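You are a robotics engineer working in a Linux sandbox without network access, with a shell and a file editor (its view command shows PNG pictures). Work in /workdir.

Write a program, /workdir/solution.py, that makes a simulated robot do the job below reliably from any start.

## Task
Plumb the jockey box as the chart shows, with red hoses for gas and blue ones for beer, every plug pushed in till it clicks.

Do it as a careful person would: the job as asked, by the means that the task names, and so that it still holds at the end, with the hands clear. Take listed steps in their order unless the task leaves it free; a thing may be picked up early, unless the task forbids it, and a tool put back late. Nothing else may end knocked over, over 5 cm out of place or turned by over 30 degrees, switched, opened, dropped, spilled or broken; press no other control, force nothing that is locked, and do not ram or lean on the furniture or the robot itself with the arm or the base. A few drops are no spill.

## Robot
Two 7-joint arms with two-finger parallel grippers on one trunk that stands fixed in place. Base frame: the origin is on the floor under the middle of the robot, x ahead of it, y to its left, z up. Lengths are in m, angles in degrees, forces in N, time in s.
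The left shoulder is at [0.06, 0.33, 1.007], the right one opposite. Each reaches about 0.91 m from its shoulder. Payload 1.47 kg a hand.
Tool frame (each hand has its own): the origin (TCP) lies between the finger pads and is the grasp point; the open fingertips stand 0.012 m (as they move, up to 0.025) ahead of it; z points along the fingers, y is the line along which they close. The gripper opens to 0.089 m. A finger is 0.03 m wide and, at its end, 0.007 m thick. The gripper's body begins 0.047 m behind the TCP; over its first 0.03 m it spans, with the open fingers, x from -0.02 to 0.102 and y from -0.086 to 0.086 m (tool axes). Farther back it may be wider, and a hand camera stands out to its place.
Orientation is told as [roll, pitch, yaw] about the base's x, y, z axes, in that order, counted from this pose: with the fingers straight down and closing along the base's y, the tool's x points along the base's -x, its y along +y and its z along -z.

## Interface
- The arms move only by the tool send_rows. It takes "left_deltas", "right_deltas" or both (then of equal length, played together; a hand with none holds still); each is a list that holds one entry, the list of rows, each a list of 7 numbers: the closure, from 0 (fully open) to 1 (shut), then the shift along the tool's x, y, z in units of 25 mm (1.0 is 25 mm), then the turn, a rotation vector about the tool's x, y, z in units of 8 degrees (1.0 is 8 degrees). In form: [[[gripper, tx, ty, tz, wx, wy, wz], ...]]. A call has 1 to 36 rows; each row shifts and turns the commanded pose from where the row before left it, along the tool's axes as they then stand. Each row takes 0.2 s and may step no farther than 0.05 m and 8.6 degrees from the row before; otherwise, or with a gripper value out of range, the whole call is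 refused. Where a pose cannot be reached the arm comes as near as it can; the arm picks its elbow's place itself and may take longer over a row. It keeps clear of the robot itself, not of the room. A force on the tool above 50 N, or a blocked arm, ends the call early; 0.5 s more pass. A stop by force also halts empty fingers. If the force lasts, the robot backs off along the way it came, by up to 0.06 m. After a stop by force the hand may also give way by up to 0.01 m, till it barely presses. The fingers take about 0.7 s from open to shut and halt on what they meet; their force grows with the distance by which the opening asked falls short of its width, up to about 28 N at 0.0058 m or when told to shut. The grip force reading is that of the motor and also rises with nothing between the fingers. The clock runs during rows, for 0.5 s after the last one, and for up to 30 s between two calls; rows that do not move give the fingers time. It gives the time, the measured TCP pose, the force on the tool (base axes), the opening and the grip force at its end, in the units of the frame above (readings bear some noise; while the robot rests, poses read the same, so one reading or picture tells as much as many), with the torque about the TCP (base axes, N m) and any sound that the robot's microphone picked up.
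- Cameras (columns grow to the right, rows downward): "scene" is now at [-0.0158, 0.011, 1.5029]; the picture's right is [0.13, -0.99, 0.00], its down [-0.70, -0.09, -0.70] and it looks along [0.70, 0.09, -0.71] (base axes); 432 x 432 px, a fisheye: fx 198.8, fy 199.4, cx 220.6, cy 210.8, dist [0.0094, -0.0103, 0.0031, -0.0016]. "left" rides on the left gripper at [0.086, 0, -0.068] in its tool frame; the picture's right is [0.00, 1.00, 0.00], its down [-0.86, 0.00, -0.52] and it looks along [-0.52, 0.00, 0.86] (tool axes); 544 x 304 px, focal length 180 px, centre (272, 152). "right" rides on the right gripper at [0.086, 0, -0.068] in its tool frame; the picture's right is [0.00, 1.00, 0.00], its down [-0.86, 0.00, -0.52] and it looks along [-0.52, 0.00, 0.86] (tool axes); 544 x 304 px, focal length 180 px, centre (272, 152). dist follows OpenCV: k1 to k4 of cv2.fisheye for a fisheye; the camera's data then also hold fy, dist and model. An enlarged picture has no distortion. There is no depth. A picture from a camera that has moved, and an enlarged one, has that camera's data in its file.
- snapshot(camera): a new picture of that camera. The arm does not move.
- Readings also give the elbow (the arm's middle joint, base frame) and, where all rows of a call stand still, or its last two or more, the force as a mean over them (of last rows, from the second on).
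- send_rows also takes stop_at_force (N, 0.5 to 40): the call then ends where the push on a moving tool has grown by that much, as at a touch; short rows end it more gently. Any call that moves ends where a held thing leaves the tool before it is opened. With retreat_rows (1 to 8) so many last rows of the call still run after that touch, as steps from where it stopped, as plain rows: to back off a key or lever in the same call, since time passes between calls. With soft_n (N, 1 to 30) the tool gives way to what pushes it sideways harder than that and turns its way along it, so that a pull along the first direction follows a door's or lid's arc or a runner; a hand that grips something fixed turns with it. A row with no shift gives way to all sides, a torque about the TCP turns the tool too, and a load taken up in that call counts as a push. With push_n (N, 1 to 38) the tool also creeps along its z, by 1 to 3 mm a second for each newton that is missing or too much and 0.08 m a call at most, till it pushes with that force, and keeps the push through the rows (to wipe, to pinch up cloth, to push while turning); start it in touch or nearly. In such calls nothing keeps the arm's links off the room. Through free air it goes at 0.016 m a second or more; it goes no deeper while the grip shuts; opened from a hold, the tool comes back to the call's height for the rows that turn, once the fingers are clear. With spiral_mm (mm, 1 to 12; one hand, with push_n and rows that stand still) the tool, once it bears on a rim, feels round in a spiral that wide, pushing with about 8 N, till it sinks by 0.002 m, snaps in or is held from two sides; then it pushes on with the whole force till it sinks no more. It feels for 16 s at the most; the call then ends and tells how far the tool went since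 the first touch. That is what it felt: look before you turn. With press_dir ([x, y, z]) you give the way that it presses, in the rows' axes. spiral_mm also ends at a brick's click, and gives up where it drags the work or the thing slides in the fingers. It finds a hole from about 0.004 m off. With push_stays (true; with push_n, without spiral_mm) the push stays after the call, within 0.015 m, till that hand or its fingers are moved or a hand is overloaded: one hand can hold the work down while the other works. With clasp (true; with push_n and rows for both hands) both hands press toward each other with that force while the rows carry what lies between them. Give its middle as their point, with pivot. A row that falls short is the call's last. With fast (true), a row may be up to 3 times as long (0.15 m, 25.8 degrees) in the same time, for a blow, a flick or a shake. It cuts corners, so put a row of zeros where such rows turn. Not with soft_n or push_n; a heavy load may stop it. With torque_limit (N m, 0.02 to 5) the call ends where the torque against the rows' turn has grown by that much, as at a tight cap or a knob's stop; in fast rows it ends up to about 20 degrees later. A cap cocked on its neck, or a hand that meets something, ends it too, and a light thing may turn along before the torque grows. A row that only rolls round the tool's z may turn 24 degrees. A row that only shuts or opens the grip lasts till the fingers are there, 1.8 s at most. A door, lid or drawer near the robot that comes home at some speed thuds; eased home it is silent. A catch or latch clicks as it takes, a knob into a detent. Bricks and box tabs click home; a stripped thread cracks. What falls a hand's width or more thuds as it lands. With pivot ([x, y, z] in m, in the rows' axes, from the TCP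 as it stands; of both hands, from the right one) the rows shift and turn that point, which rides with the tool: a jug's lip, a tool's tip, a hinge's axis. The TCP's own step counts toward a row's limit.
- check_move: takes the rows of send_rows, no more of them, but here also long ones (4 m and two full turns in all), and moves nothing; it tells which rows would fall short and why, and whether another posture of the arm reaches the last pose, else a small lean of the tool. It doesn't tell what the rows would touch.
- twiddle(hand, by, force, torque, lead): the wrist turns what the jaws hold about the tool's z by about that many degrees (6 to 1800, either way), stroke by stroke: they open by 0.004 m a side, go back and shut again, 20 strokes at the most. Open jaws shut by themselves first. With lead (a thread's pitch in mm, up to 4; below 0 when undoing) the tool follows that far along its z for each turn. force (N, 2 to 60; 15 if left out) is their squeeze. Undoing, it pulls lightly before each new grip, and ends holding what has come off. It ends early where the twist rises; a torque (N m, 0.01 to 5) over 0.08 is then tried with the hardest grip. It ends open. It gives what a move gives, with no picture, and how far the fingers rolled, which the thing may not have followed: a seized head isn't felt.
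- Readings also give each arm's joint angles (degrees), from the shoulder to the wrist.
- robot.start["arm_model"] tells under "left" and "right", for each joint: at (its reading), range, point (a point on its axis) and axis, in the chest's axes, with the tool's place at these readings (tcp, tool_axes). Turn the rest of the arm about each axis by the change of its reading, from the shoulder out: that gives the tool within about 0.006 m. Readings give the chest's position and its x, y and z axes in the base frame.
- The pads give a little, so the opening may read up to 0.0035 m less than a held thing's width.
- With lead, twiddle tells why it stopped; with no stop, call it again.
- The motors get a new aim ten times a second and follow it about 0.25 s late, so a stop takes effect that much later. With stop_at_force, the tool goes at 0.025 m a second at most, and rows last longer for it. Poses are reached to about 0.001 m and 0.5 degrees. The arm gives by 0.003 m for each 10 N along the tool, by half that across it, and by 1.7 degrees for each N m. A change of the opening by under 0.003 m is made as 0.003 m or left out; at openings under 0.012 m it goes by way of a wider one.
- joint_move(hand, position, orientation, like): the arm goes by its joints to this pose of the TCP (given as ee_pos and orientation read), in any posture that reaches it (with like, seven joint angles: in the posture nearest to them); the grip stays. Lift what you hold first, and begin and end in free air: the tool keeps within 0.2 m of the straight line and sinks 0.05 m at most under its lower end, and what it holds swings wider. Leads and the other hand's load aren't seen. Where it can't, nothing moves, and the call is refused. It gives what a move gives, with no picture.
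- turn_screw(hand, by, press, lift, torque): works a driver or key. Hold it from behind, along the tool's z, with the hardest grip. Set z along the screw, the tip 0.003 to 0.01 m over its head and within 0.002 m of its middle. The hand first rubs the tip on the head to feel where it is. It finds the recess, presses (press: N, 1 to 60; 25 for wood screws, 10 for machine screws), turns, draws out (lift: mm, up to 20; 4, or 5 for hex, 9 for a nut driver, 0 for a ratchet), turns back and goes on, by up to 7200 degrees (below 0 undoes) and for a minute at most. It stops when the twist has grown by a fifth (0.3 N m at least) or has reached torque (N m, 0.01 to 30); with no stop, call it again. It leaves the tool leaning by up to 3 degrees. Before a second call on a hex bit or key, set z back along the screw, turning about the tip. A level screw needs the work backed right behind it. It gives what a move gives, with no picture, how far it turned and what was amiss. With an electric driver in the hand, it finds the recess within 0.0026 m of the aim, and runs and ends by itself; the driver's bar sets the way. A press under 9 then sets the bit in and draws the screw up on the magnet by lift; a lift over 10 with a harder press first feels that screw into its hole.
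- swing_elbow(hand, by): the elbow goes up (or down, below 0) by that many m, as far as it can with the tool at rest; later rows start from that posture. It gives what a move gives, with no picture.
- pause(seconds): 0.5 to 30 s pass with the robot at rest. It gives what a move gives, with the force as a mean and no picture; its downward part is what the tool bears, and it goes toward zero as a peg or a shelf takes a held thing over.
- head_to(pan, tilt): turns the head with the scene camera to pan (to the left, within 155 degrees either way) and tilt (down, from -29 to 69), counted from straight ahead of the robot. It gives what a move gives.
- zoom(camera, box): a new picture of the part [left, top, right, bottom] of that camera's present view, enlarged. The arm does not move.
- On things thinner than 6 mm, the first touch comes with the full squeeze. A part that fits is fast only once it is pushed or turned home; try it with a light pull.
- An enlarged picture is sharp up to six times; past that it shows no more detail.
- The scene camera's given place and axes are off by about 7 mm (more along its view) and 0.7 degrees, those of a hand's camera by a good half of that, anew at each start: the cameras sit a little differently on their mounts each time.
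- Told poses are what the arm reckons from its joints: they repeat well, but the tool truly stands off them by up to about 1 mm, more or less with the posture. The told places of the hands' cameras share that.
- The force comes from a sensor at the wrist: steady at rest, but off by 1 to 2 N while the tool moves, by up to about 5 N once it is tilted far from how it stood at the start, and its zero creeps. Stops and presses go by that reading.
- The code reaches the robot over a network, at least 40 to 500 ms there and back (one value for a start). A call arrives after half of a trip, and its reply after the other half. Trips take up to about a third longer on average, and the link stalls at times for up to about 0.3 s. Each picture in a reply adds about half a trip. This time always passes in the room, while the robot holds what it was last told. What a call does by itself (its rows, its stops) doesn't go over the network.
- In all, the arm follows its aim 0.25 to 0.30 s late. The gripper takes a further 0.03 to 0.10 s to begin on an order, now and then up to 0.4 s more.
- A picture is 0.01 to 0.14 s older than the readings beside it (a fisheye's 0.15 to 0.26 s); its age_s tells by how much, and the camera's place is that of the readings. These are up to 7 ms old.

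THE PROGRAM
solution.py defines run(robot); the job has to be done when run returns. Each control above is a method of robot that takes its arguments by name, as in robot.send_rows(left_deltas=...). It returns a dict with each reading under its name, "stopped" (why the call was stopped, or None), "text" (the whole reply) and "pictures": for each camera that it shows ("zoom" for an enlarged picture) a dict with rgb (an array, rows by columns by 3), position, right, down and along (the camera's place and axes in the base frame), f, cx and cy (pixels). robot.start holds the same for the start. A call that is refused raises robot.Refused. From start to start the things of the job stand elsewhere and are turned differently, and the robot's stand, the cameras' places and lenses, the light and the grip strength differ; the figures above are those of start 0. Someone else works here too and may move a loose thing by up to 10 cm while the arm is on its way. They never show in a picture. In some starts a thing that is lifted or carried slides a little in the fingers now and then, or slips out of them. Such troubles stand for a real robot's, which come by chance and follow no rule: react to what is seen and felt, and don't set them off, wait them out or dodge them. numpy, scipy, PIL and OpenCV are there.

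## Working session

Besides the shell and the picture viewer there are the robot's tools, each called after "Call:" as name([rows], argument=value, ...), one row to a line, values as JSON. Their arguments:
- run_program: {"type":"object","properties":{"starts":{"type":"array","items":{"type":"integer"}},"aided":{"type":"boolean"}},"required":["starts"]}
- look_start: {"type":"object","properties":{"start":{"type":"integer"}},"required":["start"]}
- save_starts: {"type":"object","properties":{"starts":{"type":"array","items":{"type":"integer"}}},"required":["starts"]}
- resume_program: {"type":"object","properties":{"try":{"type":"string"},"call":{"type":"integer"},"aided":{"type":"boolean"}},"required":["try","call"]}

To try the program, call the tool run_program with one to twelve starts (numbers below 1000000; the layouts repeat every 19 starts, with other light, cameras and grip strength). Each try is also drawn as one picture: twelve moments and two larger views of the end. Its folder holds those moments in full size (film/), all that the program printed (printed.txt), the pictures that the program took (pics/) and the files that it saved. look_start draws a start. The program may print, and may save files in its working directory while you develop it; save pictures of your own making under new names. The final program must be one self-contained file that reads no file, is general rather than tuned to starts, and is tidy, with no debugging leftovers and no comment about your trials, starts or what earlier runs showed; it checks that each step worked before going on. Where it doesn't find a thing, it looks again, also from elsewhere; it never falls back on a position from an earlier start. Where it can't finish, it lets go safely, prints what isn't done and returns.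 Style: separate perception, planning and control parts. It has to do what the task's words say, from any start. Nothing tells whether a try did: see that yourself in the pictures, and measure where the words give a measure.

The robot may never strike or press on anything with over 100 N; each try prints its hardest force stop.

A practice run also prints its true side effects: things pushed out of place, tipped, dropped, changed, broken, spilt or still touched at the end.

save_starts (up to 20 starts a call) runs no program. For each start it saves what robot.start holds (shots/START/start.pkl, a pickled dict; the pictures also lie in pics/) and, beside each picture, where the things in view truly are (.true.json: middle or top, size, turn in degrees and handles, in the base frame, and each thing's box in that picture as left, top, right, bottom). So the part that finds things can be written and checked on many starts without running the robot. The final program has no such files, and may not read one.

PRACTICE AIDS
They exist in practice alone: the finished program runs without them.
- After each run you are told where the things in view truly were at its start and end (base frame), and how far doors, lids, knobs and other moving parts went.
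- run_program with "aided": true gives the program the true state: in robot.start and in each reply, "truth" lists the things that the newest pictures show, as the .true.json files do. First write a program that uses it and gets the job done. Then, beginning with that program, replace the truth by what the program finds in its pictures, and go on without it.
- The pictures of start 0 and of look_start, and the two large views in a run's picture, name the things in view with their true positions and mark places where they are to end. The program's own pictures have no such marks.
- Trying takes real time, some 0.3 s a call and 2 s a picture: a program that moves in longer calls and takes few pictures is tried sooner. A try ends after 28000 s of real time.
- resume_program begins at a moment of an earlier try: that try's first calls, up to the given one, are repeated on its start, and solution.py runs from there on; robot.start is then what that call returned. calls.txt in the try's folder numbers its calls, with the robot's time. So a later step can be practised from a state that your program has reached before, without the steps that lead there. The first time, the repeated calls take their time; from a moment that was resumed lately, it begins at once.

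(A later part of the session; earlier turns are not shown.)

```bash
cd /workdir && wc -l src/*.py devtail.py && cat src/0_head.py src/1_perception.py
```

```text
   76 src/0_head.py
  355 src/1_perception.py
  227 src/2_hoses.py
   35 src/3_bench.py
  124 src/4_model.py
  240 src/5_plans.py
  147 src/6_control.py
  231 src/7_job.py
   47 devtail.py
 1482 total
"""Plumb the jockey box: regulator -red- keg GAS and keg BEER -blue- jockey box, for stout and cider.

The file has four parts: perception (pictures to sockets, plugs and hoses), planning (what to
take, with which hand, along which way), control (moves and force work) and the job itself.
All lengths are in metres and all places in the robot's base frame.
"""
import itertools
from dataclasses import dataclass, field

import cv2
import numpy as np
from scipy import ndimage, optimize, sparse
from scipy.sparse import csgraph
from scipy.spatial import cKDTree
from scipy.spatial.transform import Rotation

HANDS = ("left", "right")
SIDE = {"left": 1.0, "right": -1.0}
COLOURS = ("red", "blue")
DRINKS = ("stout", "cider")
UP = np.array([0.0, 0.0, 1.0])

# A plug along its axis, counted from the front face of its body.
STEM_END, BODY_END, FERRULE_END = 0.016, -0.030, -0.039
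STEM_RADIUS, BODY_RADIUS, FERRULE_RADIUS = 0.004, 0.0085, 0.0055
HOSE_RADIUS, HOSE_LENGTH = 0.004, 0.660

# For each kind of fixture: the colours of its two sockets, their spacing and their height.
KINDS = {
    "regulator": (("red", "red"), 0.064, 0.052),
    "box": (("blue", "blue"), 0.070, 0.060),
    "keg": (("red", "blue"), 0.052, 0.166),
}
# Their shapes as blocks: front and rear (counted from the sockets), width and height.
BLOCKS = {"regulator": [(0.0, 0.16, 0.15, 0.135), (0.018, 0.16, 0.15, 0.27)], "box": [(0.0, 0.35, 0.26, 0.27)]}
RING_RADIUS = 0.013
KEG_RADIUS = 0.073


class Trouble(Exception):
    """A step did not work out; the robot is free to try again."""


def unit(v):
    v = np.asarray(v, float)
    return v / (np.linalg.norm(v, axis=-1, keepdims=True) + 1e-12)


def heading(angle):
    """The level unit vector at this angle from straight ahead."""
    return np.array([np.cos(angle), np.sin(angle), 0.0])


def bearing(v):
    return float(np.arctan2(v[1], v[0]))


def wrap(angle):
    return (angle + np.pi) % (2 * np.pi) - np.pi


def turn(rotvec):
    return Rotation.from_rotvec(rotvec).as_matrix()


def rotvec_of(matrix):
    return Rotation.from_matrix(matrix).as_rotvec()


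def arc_lengths(points):
    return np.r_[0.0, np.cumsum(np.linalg.norm(np.diff(points, axis=0), axis=1))]


def ramp(x, low, high):
    return np.clip((x - low) / (high - low), 0.0, 1.0)


# ======================================================================================
# Perception
# ======================================================================================

@dataclass
class View:
    """A pinhole picture; the columns of `axes` are its right, down and along directions."""
    rgb: np.ndarray
    position: np.ndarray
    axes: np.ndarray
    f: float
    centre: np.ndarray

    @classmethod
    def of(cls, picture):
        axes = np.column_stack([picture["right"], picture["down"], picture["along"]])
        return cls(picture["rgb"], np.array(picture["position"], float),
                   Rotation.from_matrix(axes).as_matrix(), picture["f"],
                   np.array([picture["cx"], picture["cy"]]) - 0.5)

    def corrected(self, offset):
        """The same picture with the camera shifted and turned on its mount."""
        return View(self.rgb, self.position + self.axes @ offset[:3], self.axes @ turn(offset[3:]),
                    self.f, self.centre)

    def project(self, points):
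        local = (np.asarray(points) - self.position) @ self.axes
        return self.centre + self.f * local[..., :2] / np.maximum(local[..., 2:], 1e-3)

    def ray(self, pixels):
        flat = (np.asarray(pixels, float) - self.centre) / self.f
        return unit(np.concatenate([flat, np.ones_like(flat[..., :1])], -1) @ self.axes.T)

    def on_plane(self, pixels, point, normal):
        ray = self.ray(pixels)
        return self.position + ray * (((point - self.position) @ normal) / (ray @ normal))[..., None]

    def at_height(self, pixels, height):
        return self.on_plane(pixels, height * UP, UP)


def sample(image, pixels):
    """The image's values at these (column, row) places; zero outside of it."""
    pixels = np.asarray(pixels)
    return ndimage.map_coordinates(image, [pixels[..., 1], pixels[..., 0]], order=1, mode="constant")


def top_view(views, height, x_range, y_range, step):
    """Join pictures from one place into a map of the level plane at this height (ahead is up)."""
    position = views[0].position
    shape = (int((x_range[1] - x_range[0]) / step), int((y_range[1] - y_range[0]) / step))
    top = View(None, position, np.array([[0.0, -1, 0], [-1, 0, 0], [0, 0, -1]]),
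               (position[2] - height) / step,
               np.array([y_range[1] - position[1], x_range[1] - position[0]]) / step)
    total, weight = np.zeros(shape + (3,), np.float32), np.full(shape, 1e-6, np.float32)

    def lens(view):
        return np.array([[view.f, 0, view.centre[0]], [0, view.f, view.centre[1]], [0, 0, 1]])

    for view in views:
        mapping = lens(view) @ view.axes.T @ top.axes @ np.linalg.inv(lens(top))
        inside = np.pad(np.ones(np.subtract(view.rgb.shape[:2], 2), np.uint8), 1)
        fade = np.minimum(cv2.distanceTransform(inside, cv2.DIST_C, 3), 12)
        flags = cv2.INTER_LINEAR | cv2.WARP_INVERSE_MAP
        share = cv2.warpPerspective(fade, mapping, shape[::-1], flags=flags)
        total += share[..., None] * cv2.warpPerspective(view.rgb, mapping, shape[::-1], flags=flags)
        weight += share
    top.rgb = (total / weight[..., None]).astype(np.uint8)
    return top


def channels(rgb):
    return np.moveaxis(cv2.GaussianBlur(rgb.astype(np.float32), (0, 0), 0.7) + 10, -1, 0)


def colour_map(rgb, colour):
    """How surely each pixel has the colour of the red or the blue parts, from 0 to 1."""
    r, g, b = channels(rgb)
    if colour == "red":
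        return ramp(np.log(r / g) - np.abs(np.log(g / b)), 0.15, 0.55) * ramp(r - g, 15, 40)
    return ramp(np.log(b / r), 0.15, 0.55) * ramp(np.log(b / g), 0.05, 0.25) * ramp(b - r, 10, 35)


def white_map(rgb, table_colour):
    """How surely each pixel has the pale grey of a plug's stem rather than the table's colour."""
    r, g, b = channels(rgb)
    table = np.asarray(table_colour, float) + 10
    paler = np.log(b / r) - np.log(table[2] / table[0])
    coloured = colour_map(rgb, "red") + colour_map(rgb, "blue")
    return ramp(paler, 0.12, 0.32) * ramp(g / table[1], 0.35, 0.6) * (1 - np.minimum(coloured, 1))


# ---- Sockets and fixtures ------------------------------------------------------------

@dataclass
class Ring:
    colour: str
    pixel: np.ndarray
    width: float


def find_rings(view):
    """The free sockets in a picture: coloured discs with a dark hole in the middle."""
    rings = []
    for colour in COLOURS:
        level = colour_map(view.rgb, colour)
        r, g, b = channels(view.rgb)
        chroma = r - g if colour == "red" else b - r
        outlines, _ = cv2.findContours((level > 0.5).astype(np.uint8), cv2.RETR_CCOMP, cv2.CHAIN_APPROX_NONE)
        for outline in outlines:
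            if len(outline) < 24 or cv2.contourArea(outline, True) > 0:
                continue
            middle, sizes, angle = cv2.fitEllipse(outline)
            if not 0.3 * max(sizes) < min(sizes) or not max(sizes) < 200:
                continue
            spin = turn([0, 0, np.radians(angle)])[:2, :2]

            def radius(pixels):
                return np.linalg.norm((pixels - middle) @ spin / (np.array(sizes) / 2), axis=-1)

            if np.percentile(np.abs(radius(outline[:, 0]) - 1), 90) > 0.05 + 1.2 / min(sizes):
                continue
            span = np.arange(-int(max(sizes) / 2), int(max(sizes) / 2) + 1)
            pixels = np.round(middle) + np.stack(np.meshgrid(span, span), -1).reshape(-1, 2)
            away, value = radius(pixels), sample(chroma, pixels)
            band, core = value[(away > 0.6) & (away < 0.85)], value[away < 0.25]
            if not len(core) or np.mean(core) > 0.55 * np.median(band) or np.percentile(band, 10) < 0.5 * np.median(band):
                continue
            hole = ramp(value / np.median(band), 0.85, 0.35) * (away < 0.7)
            rings.append(Ring(colour, hole @ pixels / hole.sum(), max(sizes) + 1))
    return rings


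@dataclass(eq=False)
class Fixture:
    """A keg, the regulator or the jockey box, placed by its two sockets."""
    kind: str
    points: np.ndarray
    drinks: tuple = ()

    @property
    def colours(self):
        return KINDS[self.kind][0]

    @property
    def middle(self):
        return self.points.mean(0)

    @property
    def back(self):
        """The level direction from its front to its back."""
        return unit(np.cross(self.points[0] - self.points[1], UP))

    @property
    def inward(self):
        """The direction in which a plug goes in."""
        return -UP if self.kind == "keg" else self.back


def find_fixtures(view):
    """Pair the rings up into fixtures; the table's height follows from the rings' spacing."""
    rings = find_rings(view)
    best = None
    for table in np.arange(0.55, 0.95, 0.004):
        pairs = []
        for kind, (colours, spacing, height) in KINDS.items():
            for pair in itertools.permutations(rings, 2):
                if (pair[0].colour, pair[1].colour) != colours:
                    continue
                points = view.at_height([ring.pixel for ring in pair], table + height)
                error = np.linalg.norm(points[0] - points[1]) / spacing - 1
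                if abs(error) < 0.1 and (kind == "keg" or points[0, 1] > points[1, 1]):
                    pairs.append((error ** 2, Fixture(kind, points)))
        cost = sum(error - 0.01 for error, _ in pairs)
        if best is None or cost < best[0]:
            best = (cost, table, [fixture for _, fixture in pairs])
    return best[2], best[1]


def match_rings(view, rings, fixture, wanted, reach):
    """The pixels of these sockets of a fixture, which may stand off by `reach`; None if not seen."""
    points = fixture.points[wanted]
    scale = view.f / max((points.mean(0) - view.position) @ view.axes[:, 2], 1e-3)
    choices = [[ring.pixel for ring in rings if ring.colour == fixture.colours[index]
                and 0.7 < ring.width / (2 * RING_RADIUS * scale) < 1.9] for index in wanted]
    best, least = None, 1.0
    for pixels in itertools.product(*choices):
        errors = (pixels - view.project(points)) / scale
        misfit = max(np.linalg.norm(errors.mean(0)) / reach, np.linalg.norm(errors[0] - errors[-1]) / (0.004 + 0.3 * reach))
        if misfit < least:
            best, least = np.array(pixels), misfit
    return best


def locate_ring(view, point, normal, colour, reach):
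    """Where in its panel a ring truly lies, even if partly hidden, and how well it shows."""
    step, across = 0.0004, unit(np.cross(normal, view.axes[:, 1]))
    directions = np.array([across, np.cross(normal, across)]) * step
    inner, outer = int((RING_RADIUS + 0.003) / step), int((RING_RADIUS + 0.003 + reach) / step)
    grid = np.stack(np.meshgrid(*[np.arange(-outer, outer + 1)] * 2), -1)
    level = sample(colour_map(view.rgb, colour), view.project(point + grid @ directions))
    radius = step * np.hypot(*np.meshgrid(*[np.arange(-inner, inner + 1)] * 2))
    zones = (radius < 0.0046, (radius > 0.0052) & (radius < RING_RADIUS), (radius > RING_RADIUS) & (radius < RING_RADIUS + 0.003))
    pattern = sum(weight * zone / zone.sum() for weight, zone in zip((-0.6, 1.0, -0.7), zones))
    fit = cv2.matchTemplate(level.astype(np.float32), pattern.astype(np.float32), cv2.TM_CCORR)
    best = np.argwhere(fit > fit.max() - 0.02).mean(0)[::-1]
    return point + (best - (outer - inner)) @ directions, float(fit.max())


def adjust(sightings, fixtures):
    """Find the sockets and how each camera sits on its mount, from rings seen in many pictures.

    A sighting is (camera, view, fixture, pixels). The fixtures are moved to the best places;
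    the cameras' offsets are returned.
    """
    cameras = ("scene",) + HANDS
    spread = np.array([[0.008] * 3 + [0.012] * 3] + [[0.004] * 3 + [0.007] * 3] * 2).ravel()
    first = np.array([fixture.points for fixture in fixtures])

    def errors(x):
        offsets = dict(zip(cameras, (x[:18] * spread).reshape(3, 6)))
        points = first + 0.03 * x[18:].reshape(first.shape)
        out = [0.7 * x, (points[:, 0, 2] - points[:, 1, 2]) / 0.002]
        for camera, view, fixture, pixels in sightings:
            view, pair = view.corrected(offsets[camera]), points[fixtures.index(fixture)]
            depth = (pair.mean(0) - view.position) @ view.axes[:, 2]
            out.append(((view.project(pair) - pixels) / view.f * depth / 0.0007).ravel())
        return np.concatenate(out)

    x = optimize.least_squares(errors, np.zeros(18 + first.size), loss="soft_l1", max_nfev=60).x
    for fixture, points in zip(fixtures, first + 0.03 * x[18:].reshape(first.shape)):
        fixture.points = points
    return dict(zip(cameras, (x[:18] * spread).reshape(3, 6)))


def lettering(ink):
    """A word's ink, cut to its extent and brought to a fixed size and contrast."""
    rows, columns = np.flatnonzero(ink.mean(1) > 0.08), np.flatnonzero(ink.mean(0) > 0.05)
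    if not len(rows) or not len(columns):
        return np.zeros(16 * 72)
    word = cv2.resize(ink[rows[0]:rows[-1] + 1, columns[0]:columns[-1] + 1], (72, 16), interpolation=cv2.INTER_AREA)
    word = cv2.GaussianBlur(word, (0, 0), 1.0).ravel()
    return unit(word - word.mean())


def reads_cider(view, fixture, index):
    """Positive where the word over this socket is CIDER, negative where it is STOUT."""
    right = np.cross(fixture.back, UP)
    across, above = np.meshgrid(np.arange(-0.029, 0.029, 0.0004), np.arange(0.036, 0.015, -0.0004))
    points = fixture.points[index] + across[..., None] * right + above[..., None] * UP
    patch = sample(view.rgb.mean(-1).astype(np.float32), view.project(points))
    seen = lettering(ramp(patch / max(np.percentile(patch, 80), 1), 0.85, 0.45).astype(np.float32))
    scores = []
    for word in ("CIDER", "STOUT"):
        ink = np.zeros((80, 260), np.uint8)
        cv2.putText(ink, word, (10, 60), cv2.FONT_HERSHEY_SIMPLEX, 2, 255, 7)
        scores.append(seen @ lettering(ink.astype(np.float32) / 255))
    return scores[0] - scores[1]


def greenness(view, keg):
    """The share of green on a keg's label; the chart and the labels show cider in green."""
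    facing = bearing(view.position - keg.middle)
    points = [keg.middle + KEG_RADIUS * heading(facing + angle) - depth * UP
              for angle in np.linspace(-0.7, 0.7, 15) for depth in np.linspace(0.085, 0.145, 8)]
    r, g, b = (sample(channel, view.project(points)) for channel in channels(view.rgb))
    return float(np.mean((g > 1.1 * r) & (g > 1.3 * b)))


# ---- The table and the plugs ---------------------------------------------------------

def find_table(top, height, fixtures):
    """The table's colour and its outline (a convex polygon)."""
    front = np.mean([fixture.middle for fixture in fixtures], 0)
    spots = np.array([[front[0] - x, front[1] + y, height]
                      for x in np.linspace(0.08, 0.2, 10) for y in np.linspace(-0.3, 0.3, 30)])
    r, g, b = channels(top.rgb)
    colour = np.array([np.median(sample(channel, top.project(spots))) for channel in (r, g, b)])
    like = (np.abs(np.log(b / r * colour[0] / colour[2])) < 0.2) & (g > 0.6 * colour[1])
    like = cv2.morphologyEx(like.astype(np.uint8), cv2.MORPH_OPEN, np.ones((9, 9)))
    like = cv2.morphologyEx(like, cv2.MORPH_CLOSE, np.ones((25, 25)))
    outlines, _ = cv2.findContours(like, cv2.RETR_EXTERNAL, cv2.CHAIN_APPROX_SIMPLE)
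    hull = cv2.convexHull(max(outlines, key=cv2.contourArea))[:, 0]
    return colour - 10, top.at_height(hull, height)[:, :2]


@dataclass(eq=False)
class Plug:
    """A loose plug: the middle of its body's front face and the direction of its stem."""
    colour: str
    face: np.ndarray
    axis: np.ndarray
    score: float = 0.0

    def at(self, distance):
        return self.face + distance * self.axis


def plug_pattern():
    """Points on and by a lying plug, as (along, across, up) from the middle of its face."""
    def patch(along, across, up):
        return np.array(list(itertools.product(along, across, [up])))

    body_run = np.linspace(BODY_END + 0.004, -0.003, 6)
    return {
        "core": patch(np.r_[BODY_END + 0.002, body_run, -0.001], [-0.002, 0.002], BODY_RADIUS),
        "flank": patch(body_run, [-0.0068, 0.0068], 0.001),
        "beside": patch(body_run, [-0.0135, 0.0135], 0.0),
        "stem": patch(np.linspace(0.006, STEM_END - 0.002, 5), [-0.0015, 0.0015], 0.003),
        "ferrule": patch([BODY_END - 0.004, BODY_END - 0.006], [-0.002, 0, 0.002], FERRULE_RADIUS),
        "hose": patch(np.linspace(FERRULE_END - 0.016, FERRULE_END - 0.005, 4), [-0.0012, 0.0012], 0.001),
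    }


def find_plugs(top, table, colour, table_colour):
    """The lying plugs of one colour in a top view, the clearest first."""
    level, white = colour_map(top.rgb, colour), white_map(top.rgb, table_colour)
    height, pattern = table + BODY_RADIUS, plug_pattern()
    step = (top.position[2] - height) / top.f

    def score(poses):
        x, y, cos, sin = poses[:, :1], poses[:, 1:2], np.cos(poses[:, 2:]), np.sin(poses[:, 2:])

        def mean(image, part):
            along, across, up = (pattern[part] - [BODY_END / 2, 0, 0]).T
            points = np.broadcast_arrays(x + along * cos - across * sin, y + along * sin + across * cos, height + up)
            return sample(image, top.project(np.stack(points, -1))).mean(1)

        return (0.2 * mean(level, "core") + 0.25 * mean(level, "flank") - 0.1 * mean(level, "beside")
                + 0.25 * mean(white, "stem") + 0.15 * (1 - mean(level, "ferrule")) + 0.15 * mean(level, "hose"))

    size = int(0.013 / step) | 1
    thick = cv2.blur(level, (size, size)) > 0.8
    stride = max(1, round(0.002 / step))
    spots = top.at_height(np.argwhere(thick[::stride, ::stride])[:, ::-1] * stride, height)[:, :2]
    if not len(spots):
        return []
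    angles = np.radians(np.arange(0, 360, 15))
    poses = np.column_stack([np.repeat(spots, len(angles), 0), np.tile(angles, len(spots))])
    scores, plugs = score(poses), []
    nudges = np.array(list(itertools.product((0, -1, 1), repeat=3))) * [0.001, 0.001, 0.06]
    while scores.max() > 0.6 and len(plugs) < 20:
        pose = poses[scores.argmax()]
        scores[(np.linalg.norm(poses[:, :2] - pose[:2], axis=1) < 0.014) & (np.cos(poses[:, 2] - pose[2]) > -0.5)] = 0
        for scale in (1, 1, 1, 0.5, 0.5):
            near = pose + scale * nudges
            pose = near[score(near).argmax()]
        near = pose + np.array(list(itertools.product(np.linspace(-1, 1, 7), repeat=3))) * [0.003, 0.003, 0.15]
        pose = np.average(near, axis=0, weights=np.exp(60 * score(near)))
        axis = heading(pose[2])
        plugs.append(Plug(colour, np.r_[pose[:2], height] - BODY_END / 2 * axis, axis, float(score(pose[None])[0])))
    plugs.sort(key=lambda plug: -plug.score)
    return [plug for i, plug in enumerate(plugs)
            if all(np.linalg.norm(plug.at(BODY_END / 2) - other.at(BODY_END / 2)) > 0.014 for other in plugs[:i])]
```

```bash
cd /workdir && cat src/3_bench.py src/4_model.py src/5_plans.py
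```

```text
@dataclass
class Bench:
    """The table and what stands on it."""
    table: float
    fixtures: list
    colour: np.ndarray = None
    outline: np.ndarray = None
    sockets: list = field(default_factory=list)

    def inside(self, point):
        """How far a point lies within the table's edge."""
        return cv2.pointPolygonTest(self.outline.astype(np.float32), (float(point[0]), float(point[1])), True)

    def keg_socket(self, socket):
        """The socket that the chart joins to this one of the regulator or the box."""
        return next(other for other in self.sockets
                    if other.on_keg and (other.colour, other.drink) == (socket.colour, socket.drink))


def table_view(views, table):
    return top_view(views, table + BODY_RADIUS, (0.05, 1.0), (-0.85, 0.85), 0.001)


def close_up(view, point, bench, half=0.06):
    """A top view of the table round a point, from a hand's camera."""
    return top_view([view], bench.table + BODY_RADIUS, (point[0] - half, point[0] + half),
                    (point[1] - half, point[1] + half), 0.0005)


def clutter_of(top, table):
    """Every spot of a top view that shows a hose or a plug."""
    mask = sum(colour_map(top.rgb, colour) for colour in COLOURS) > 0.5
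    mask = cv2.morphologyEx(mask.astype(np.uint8), cv2.MORPH_OPEN, np.ones((3, 3)))
    return top.at_height(np.argwhere(mask[::2, ::2])[:, ::-1] * 2, table + HOSE_RADIUS)


# ======================================================================================
# Planning
# ======================================================================================
# A pose is (x, y, z, yaw, pitch) of the point between a hand's fingertips. At pitch 0 the
# fingers point down and the camera is behind them, seen along the yaw. A plug is held
# across the fingers with its tip pointing away from the camera. The hand leans back from
# the plug, most of all for the tall box, to keep the gripper's body off the panel.

HOLD_POINT = np.array([0.0, 0.0, 0.0213])
HOLD_DISTANCE = -0.019
LEANS = {"regulator": np.radians(16), "box": np.radians(24), "keg": np.radians(16)}
FINGERS_DOWN = np.diag([-1.0, 1.0, -1.0])


def pose_at(point, yaw, pitch=0.0):
    return np.r_[point, yaw, pitch]


def moved(pose, shift):
    return pose + np.r_[shift, 0, 0]


def axes_at(yaw, pitch):
    return Rotation.from_euler("yz", np.stack([pitch, yaw], -1)).as_matrix()


def tool_of(pose):
    """The TCP and the tool's axes for a pose, or for many."""
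    axes = axes_at(pose[..., 3], pose[..., 4]) @ FINGERS_DOWN
    return pose[..., :3] - axes @ HOLD_POINT, axes


def through(start, waypoints, step=0.035, twist=0.125):
    """Poses in even steps from `start` through the waypoints."""
    poses = []
    for stop in waypoints:
        change = stop - start
        count = max(1, int(np.ceil(max(np.linalg.norm(change[:3]) / step, np.linalg.norm(change[3:]) / twist))))
        poses.append(start + change * np.arange(1, count + 1)[:, None] / count)
        start = stop
    return np.vstack(poses)


def park_pose(hand):
    """Where a hand waits, out of the head camera's way."""
    return pose_at([0.20, 0.55 * SIDE[hand], 1.13], SIDE[hand] * np.pi / 4)


def fingertip_drop(pitch):
    """How far the lowest corner of a fingertip is below the point between the fingertips."""
    return 0.003 * np.cos(pitch) + 0.015 * abs(np.sin(pitch))


@dataclass
class Grip:
    """How a plug sits in a hand: the lean, and its tip's place (along, left, up) from the fingers."""
    lean: float
    tip: np.ndarray

    @classmethod
    def off_table(cls, lean):
        return cls(lean, np.array([STEM_END - HOLD_DISTANCE, 0.0, BODY_RADIUS - 0.001 - fingertip_drop(lean)]))

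    def pose_before(self, socket, yaw, gap):
        """The pose with the plug's tip this far before a socket; at a keg the yaw is free."""
        if not socket.on_keg:
            yaw += wrap(bearing(socket.fixture.back) - yaw)
        dip = np.pi / 2 * socket.on_keg
        return pose_at(socket.at(-gap) - axes_at(yaw, dip) @ self.tip, yaw, dip - self.lean)


# ---- Room for the hand ---------------------------------------------------------------

# The hand with its jaws nearly shut, as balls (x, y, z, radius) in the tool's frame.
HAND_SHAPE = np.array([(x, side * y, z, radius) for side in (1, -1) for x, y, z, radius in [
    (0, 0.011, 0.012, 0.014), (0, 0.015, -0.012, 0.015), (0, 0.045, -0.048, 0.016),
    (0, 0.024, -0.078, 0.027), (0, 0.024, -0.11, 0.027), (0, 0.024, -0.14, 0.027),
    (-0.04, 0.01, -0.088, 0.017), (-0.04, 0.01, -0.125, 0.017),
    (0, 0.012, -0.18, 0.04), (0, 0, -0.23, 0.042), (0, 0, -0.28, 0.05),
    (0.088, 0, -0.072, 0.02), (0.05, 0, -0.11, 0.016)]])


def distance_to_fixtures(points, bench):
    """How far these points are from the kegs, the regulator, the box and the plugs in them."""
    def outside(*excess):
        return np.linalg.norm(np.maximum(excess, 0), axis=0) + np.minimum(np.max(excess, axis=0), 0)

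    height, distances = points[..., 2] - bench.table, []
    for fixture in bench.fixtures:
        offset = points - fixture.middle
        if fixture.kind == "keg":
            away = np.linalg.norm(offset[..., :2], axis=-1)
            distances += [outside(away - KEG_RADIUS, height - 0.115), outside(away - 0.06, offset[..., 2])]
        for front, rear, width, top in BLOCKS.get(fixture.kind, ()):
            distances.append(outside(np.abs(offset @ fixture.back - (front + rear) / 2) - (rear - front) / 2,
                                     np.abs(offset @ np.cross(fixture.back, UP)) - width / 2, height - top))
    for socket in bench.sockets:
        if socket.filled:
            distances += [np.linalg.norm(points - socket.at(-run), axis=-1) - 0.009 for run in (0.01, 0.025, 0.04)]
    return np.min(distances, axis=0)


def clearance(poses, bench):
    """The least distance of the hand from the fixtures at each of these poses."""
    tcps, axes = tool_of(np.atleast_2d(poses))
    balls = tcps[:, None] + np.einsum("nij,bj->nbi", axes, HAND_SHAPE[:, :3])
    return (distance_to_fixtures(balls, bench) - HAND_SHAPE[:, 3]).min(1)


def way_is_clear(waypoints, bench, margin=0.006, loaded=False):
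    poses = np.vstack([waypoints[0], through(waypoints[0], waypoints[1:], step=0.012)])
    tips = poses[3:, :3] + 0.033 * axes_at(poses[3:, 3], poses[3:, 4] + LEANS["keg"])[..., 0]
    if loaded and distance_to_fixtures(tips, bench).min() < 0.004:
        return False
    return clearance(poses, bench).min() > margin


def finger_room(point, axis, clutter, inner):
    """How far from a grasp's middle line the nearest thing lies that a finger could land on."""
    offset = (clutter - point)[:, :2]
    along, across = offset @ axis[:2], np.abs(offset @ np.cross(UP, axis)[:2])
    return float(np.min(across[(np.abs(along) < 0.018) & (across > inner)], initial=0.05))


# ---- What to do next -----------------------------------------------------------------

CRUISE_HEIGHT = 0.32
HOVER_HEIGHT = 0.05
LOOK_GAP = 0.04
TAUT = 0.57
PLUG_OPENINGS = (0.032, 0.027, 0.023)
HOSE_OPENINGS = (0.026, 0.018)


@dataclass
class Grasp:
    """A way to take a plug, or (with no plug) to take its hose `behind` the plug."""
    hand: str
    colour: str
    pose: np.ndarray
    opening: float
    plug: Plug = None
    behind: float = 0.0
    cost: float = 0.0

    @property
    def hover(self):
        return moved(self.pose, HOVER_HEIGHT * UP)

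    @property
    def grip(self):
        return Grip.off_table(-self.pose[4])


@dataclass
class Plan:
    """Go in along `approach`, take hold, and carry to a socket or to a place on the table."""
    grasp: Grasp
    approach: list
    carry: list
    socket: Socket = None

    @property
    def waypoints(self):
        end = [self.grasp.grip.pose_before(self.socket, self.carry[-1][3], -STEM_END - 0.012)] if self.socket else []
        return self.approach + [self.grasp.pose] + self.carry + end


def stretch(point, hand):
    """How far a point lies from this hand's shoulder, seen from above."""
    return np.linalg.norm(np.asarray(point)[..., :2] - [0.06, 0.33 * SIDE[hand]], axis=-1)


def yaws_for(direction, hand):
    """The yaws with this bearing that the hand's wrist may be able to take."""
    yaws = direction + 2 * np.pi * np.array([-1, 0, 1])
    return [yaw for yaw in yaws if -80 < SIDE[hand] * np.degrees(yaw) < 320]


def aloft(pose, hand, bench):
    """The pose above this one from which the hand travels, drawn in where the arm is short."""
    shoulder = np.array([0.06, 0.33 * SIDE[hand]])
    reach = np.clip(stretch(pose, hand), 0.26, 0.55)
    return pose_at(np.r_[shoulder + reach * unit(pose[:2] - shoulder), bench.table + CRUISE_HEIGHT], pose[3], -0.15)


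def approach_to(grasp, bench):
    """A way from the waiting place to just over a grasp, or None if the hand has no room there."""
    if way_is_clear([grasp.hover, grasp.pose], bench, 0.004):
        for back in (0.0, 0.05, 0.1):
            top = moved(aloft(grasp.pose, grasp.hand, bench), [-back, 0, 0])
            way = [top, moved(grasp.hover, [-back / 3, 0, 0.04]), grasp.hover]
            if way_is_clear([park_pose(grasp.hand)] + way, bench, 0.004):
                return way
    return None


def opening_for(room, openings):
    """The widest of these openings that keeps the fingers off what lies `room` from the middle."""
    return next((opening for opening in openings if opening / 2 + 0.008 < room), None)


def clutter_round(plug, survey):
    """All that lies on the table but the plug itself."""
    offset = survey.clutter - plug.face
    along, across = offset @ plug.axis, offset @ np.cross(UP, plug.axis)
    own = (np.abs(across) < 0.016) & (along > BODY_END - 0.012) & (along < 0.012)
    others = [other.at(run) for other in survey.plugs if other is not plug for run in np.arange(BODY_END, STEM_END, 0.003)]
    paths = [hose.path for hose in survey.hoses if hose is not survey.hose_of(plug)]
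    return np.vstack([survey.clutter[~own], np.reshape(others, (-1, 3))] + paths)


def plug_grasps(plug, lean, survey, bench):
    """The ways to take a plug straight from the table."""
    if not isinstance(plug, Plug) or bench.inside(plug.at(HOLD_DISTANCE)) < 0.012:
        return []
    point = plug.at(HOLD_DISTANCE)
    opening = opening_for(finger_room(point, plug.axis, clutter_round(plug, survey), 0.0), PLUG_OPENINGS)
    if opening is None:
        return []
    return [Grasp(hand, plug.colour, pose_at(point, yaw, -lean), opening, plug,
                  cost=10 * (PLUG_OPENINGS[0] - opening) + max(stretch(point, hand) - 0.5, 0))
            for hand in HANDS for yaw in yaws_for(bearing(plug.axis), hand) if stretch(point, hand) < 0.79]


def hose_grasps(hose, end, survey, bench):
    """The ways to take a hose near one end, for a plug that cannot be taken where it lies."""
    path = hose.path_from(end)
    run = arc_lengths(path)
    unseen = 0.0 if end is not None else max(HOSE_LENGTH - run[-1], 0)
    others = np.vstack([survey.clutter[cKDTree(path[:, :2]).query(survey.clutter[:, :2])[0] > 0.008]]
                       + [other.path for other in survey.hoses if other is not hose])
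    grasps = []
    for distance in np.arange(0.025, min(run[-1], HOSE_LENGTH - unseen - 0.17) - 0.02, 0.015):
        ahead, point, back = (path[np.searchsorted(run, distance + shift)] for shift in (-0.015, 0, 0.015))
        axis = heading(bearing(ahead - back))
        opening = opening_for(finger_room(point, axis, others, 0.0), HOSE_OPENINGS)
        if opening is None or bench.inside(point) < 0.02:
            continue
        behind = distance + unseen + HOLD_DISTANCE - FERRULE_END
        grasps += [Grasp(hand, hose.colour, pose_at(point, yaw), opening, None, behind,
                         0.2 + 2 * behind + 5 * (HOSE_OPENINGS[0] - opening) + max(stretch(point, hand) - 0.5, 0))
                   for hand in HANDS for yaw in yaws_for(bearing(axis), hand) if 0.2 < stretch(point, hand) < 0.72]
    return grasps


def ways_to_panel(grasp, socket):
    """Ways from a grasp to a socket of the regulator or the box, the plainest first."""
    for yaw in sorted(yaws_for(bearing(socket.fixture.back), grasp.hand), key=lambda yaw: abs(yaw - grasp.pose[3])):
        if abs(yaw - grasp.pose[3]) > np.radians(200):
            continue
        lifted = moved(grasp.pose, 0.06 * UP - 0.015 * heading(grasp.pose[3]))
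        staged = moved(grasp.grip.pose_before(socket, yaw, LOOK_GAP + 0.025), 0.015 * UP)
        for share, back in ((0.5, 0.0), (0.5, 0.04), (0.2, 0.07), (0.7, 0.07), (0.2, 0.14)):
            middle = moved(lifted + share * (staged - lifted), [-back, 0, 0.01])
            yield [lifted, middle, staged, grasp.grip.pose_before(socket, yaw, LOOK_GAP)]


def ways_to_keg(grasp, socket, bench):
    """Ways from a grasp to a socket on a keg, with the hand coming from the keg's outer side."""
    lifted = moved(grasp.pose, 0.12 * UP - 0.03 * heading(grasp.pose[3]))
    for angle in (120, 105, 135, 90, 150, 75, 170):
        over = grasp.grip.pose_before(socket, SIDE[grasp.hand] * np.radians(angle), LOOK_GAP)
        for back in (0.1, 0.17):
            middle = (lifted + over) / 2
            middle[0], middle[2] = min(middle[0], over[0] - back), over[2] + 0.03
            if abs(over[3] - grasp.pose[3]) < np.radians(200):
                yield [lifted, middle, moved(over, [-0.03, 0, 0.03]), over]


def within_hose(way, anchor):
    """Whether a hose plugged in at `anchor` stays slack along a way."""
    if not isinstance(anchor, Socket):
        return True
    spans = [np.linalg.norm(pose[:3] - anchor.at(FERRULE_END)) for pose in way]
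    return max(spans) <= max(spans[0], TAUT)


def connecting_plans(tasks, survey, bench):
    """Plans that take a plug and push it into its socket, the best first."""
    options = [(cost + grasp.cost + 0.1 * abs(grasp.pose[3]) + max(stretch(socket.point, grasp.hand) - 0.55, 0), grasp, hose, socket)
               for cost, hose, end, socket in tasks for grasp in plug_grasps(end, LEANS[socket.fixture.kind], survey, bench)
               if stretch(socket.point, grasp.hand) < (0.75 if socket.on_keg else 0.81)]
    for _, grasp, hose, socket in sorted(options, key=lambda option: option[0]):
        approach = approach_to(grasp, bench)
        ways = ways_to_keg(grasp, socket, bench) if socket.on_keg else ways_to_panel(grasp, socket)
        ways = (way for way in ways if within_hose(way, hose.other(grasp.plug))
                and way_is_clear([grasp.pose] + way, bench, 0.004, loaded=True)
                and way_is_clear([way[-1], grasp.grip.pose_before(socket, way[-1][3], -STEM_END)], bench, 0.001))
        for way in itertools.islice(ways, 3 if approach else 0):
            yield Plan(grasp, approach, way, socket)


def resting_places(grasp, hose, end, socket, survey, bench):
    """Poses in which to lay a hose's end down so that its plug can be taken to this socket."""
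    taker = min(HANDS, key=lambda hand: stretch(socket.point, hand))
    path, anchor = hose.path_from(end), hose.other(end)
    grid = np.array(list(itertools.product(np.arange(0.27, 0.7, 0.025), np.arange(-0.55, 0.56, 0.025), [bench.table + BODY_RADIUS])))
    grid = grid[(distance_to_fixtures(grid, bench) > 0.09) & np.array([bench.inside(point) > 0.07 for point in grid])]
    near_end = path[arc_lengths(path) < grasp.behind + 0.15]
    others = survey.clutter[cKDTree(near_end[:, :2]).query(survey.clutter[:, :2])[0] > 0.015]
    tree, places = cKDTree(np.vstack([others, [[0, 0, 0]]])[:, :2]), []
    for yaw in grasp.pose[3] + np.radians([0, -25, 25, -50, 50, -75, 75, -100, 100]):
        axis = heading(yaw)
        room = np.min([tree.query((grid + run * axis)[:, :2])[0] for run in (-0.025, 0, 0.025)], axis=0)
        holds = grid - grasp.behind * axis
        away = grid - path[-1]
        span = np.linalg.norm(away, axis=1)
        costs = (0.6 * np.linalg.norm(holds - grasp.pose[:3], axis=1) + 0.08 * abs(yaw - grasp.pose[3])
                 + 8 * np.maximum(0.045 - room, 0) + 3 * np.maximum(stretch(grid, taker) - 0.58, 0)
                 + 2 * np.maximum(stretch(holds, grasp.hand) - 0.6, 0) + 0.15 * (1 - away @ axis / span)
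                 + 2 * np.maximum(span - TAUT, 0) + 10 * isinstance(anchor, Socket) * (span > TAUT)
                 + 10 * (np.linalg.norm(grid - path[0], axis=1) < 0.05))
        places += [(costs[i], pose_at(holds[i], yaw, grasp.pose[4])) for i in np.argsort(costs)[:4]
                   if costs[i] < 10 and bench.inside(holds[i]) > 0.02]
    return sorted(places, key=lambda place: place[0])


def shifting_plans(tasks, survey, bench):
    """Plans that move a plug to where it can be taken from, the best first."""
    options = [(cost + grasp.cost, grasp, hose, end, socket) for cost, hose, end, socket in tasks
               for grasp in plug_grasps(end, np.radians(10), survey, bench) + hose_grasps(hose, end, survey, bench)]
    for _, grasp, hose, end, socket in sorted(options, key=lambda option: option[0]):
        approach = approach_to(grasp, bench)
        if approach is None:
            continue
        rise = (0.06 + min(grasp.behind, 0.2)) * UP
        ways = ([moved(grasp.pose, rise - (0.015 + 0.3 * grasp.behind) * heading(grasp.pose[3])),
                 moved(place, rise + 0.5 * grasp.behind * heading(place[3])), moved(place, 0.012 * UP)]
                for _, place in resting_places(grasp, hose, end, socket, survey, bench))
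        for way in itertools.islice((way for way in ways if way_is_clear([grasp.pose] + way, bench, 0.004, loaded=True)), 3):
            yield Plan(grasp, approach, way)


def open_tasks(survey, bench):
    """Groups of (cost, hose, end, socket) in the order in which they are best done.

    The regulator's and the box's sockets come first, while no hose hangs in the air before them.
    On each keg, the socket nearer the box is filled first, so the hand need not reach past a plug.
    """
    panel, inner, outer = [], [], []
    for hose in survey.hoses:
        anchor = next((end for end in hose.ends if isinstance(end, Socket)), None)
        if anchor is not None:
            socket = bench.keg_socket(anchor)
            mate = next(other for other in bench.sockets if other.fixture is socket.fixture and other is not socket)
            first = mate.filled or np.linalg.norm(socket.point - anchor.point) < np.linalg.norm(mate.point - anchor.point)
            (inner if first else outer).append((0.0, hose, hose.other(anchor), socket))
            continue
        for end, socket in itertools.product(hose.ends, bench.sockets):
            if socket.colour == hose.colour and not socket.on_keg and not socket.filled:
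                path = hose.path_from(end)
                cost = np.linalg.norm(path[0] - socket.point) + np.linalg.norm(path[-1] - bench.keg_socket(socket).point)
                panel.append((cost + (end is None), hose, end, socket))
    return [panel, inner, outer]


def plans(survey, bench):
    """Every plan worth trying, the best first."""
    for tasks in open_tasks(survey, bench):
        yield from connecting_plans(tasks, survey, bench)
        yield from shifting_plans(tasks, survey, bench)
```

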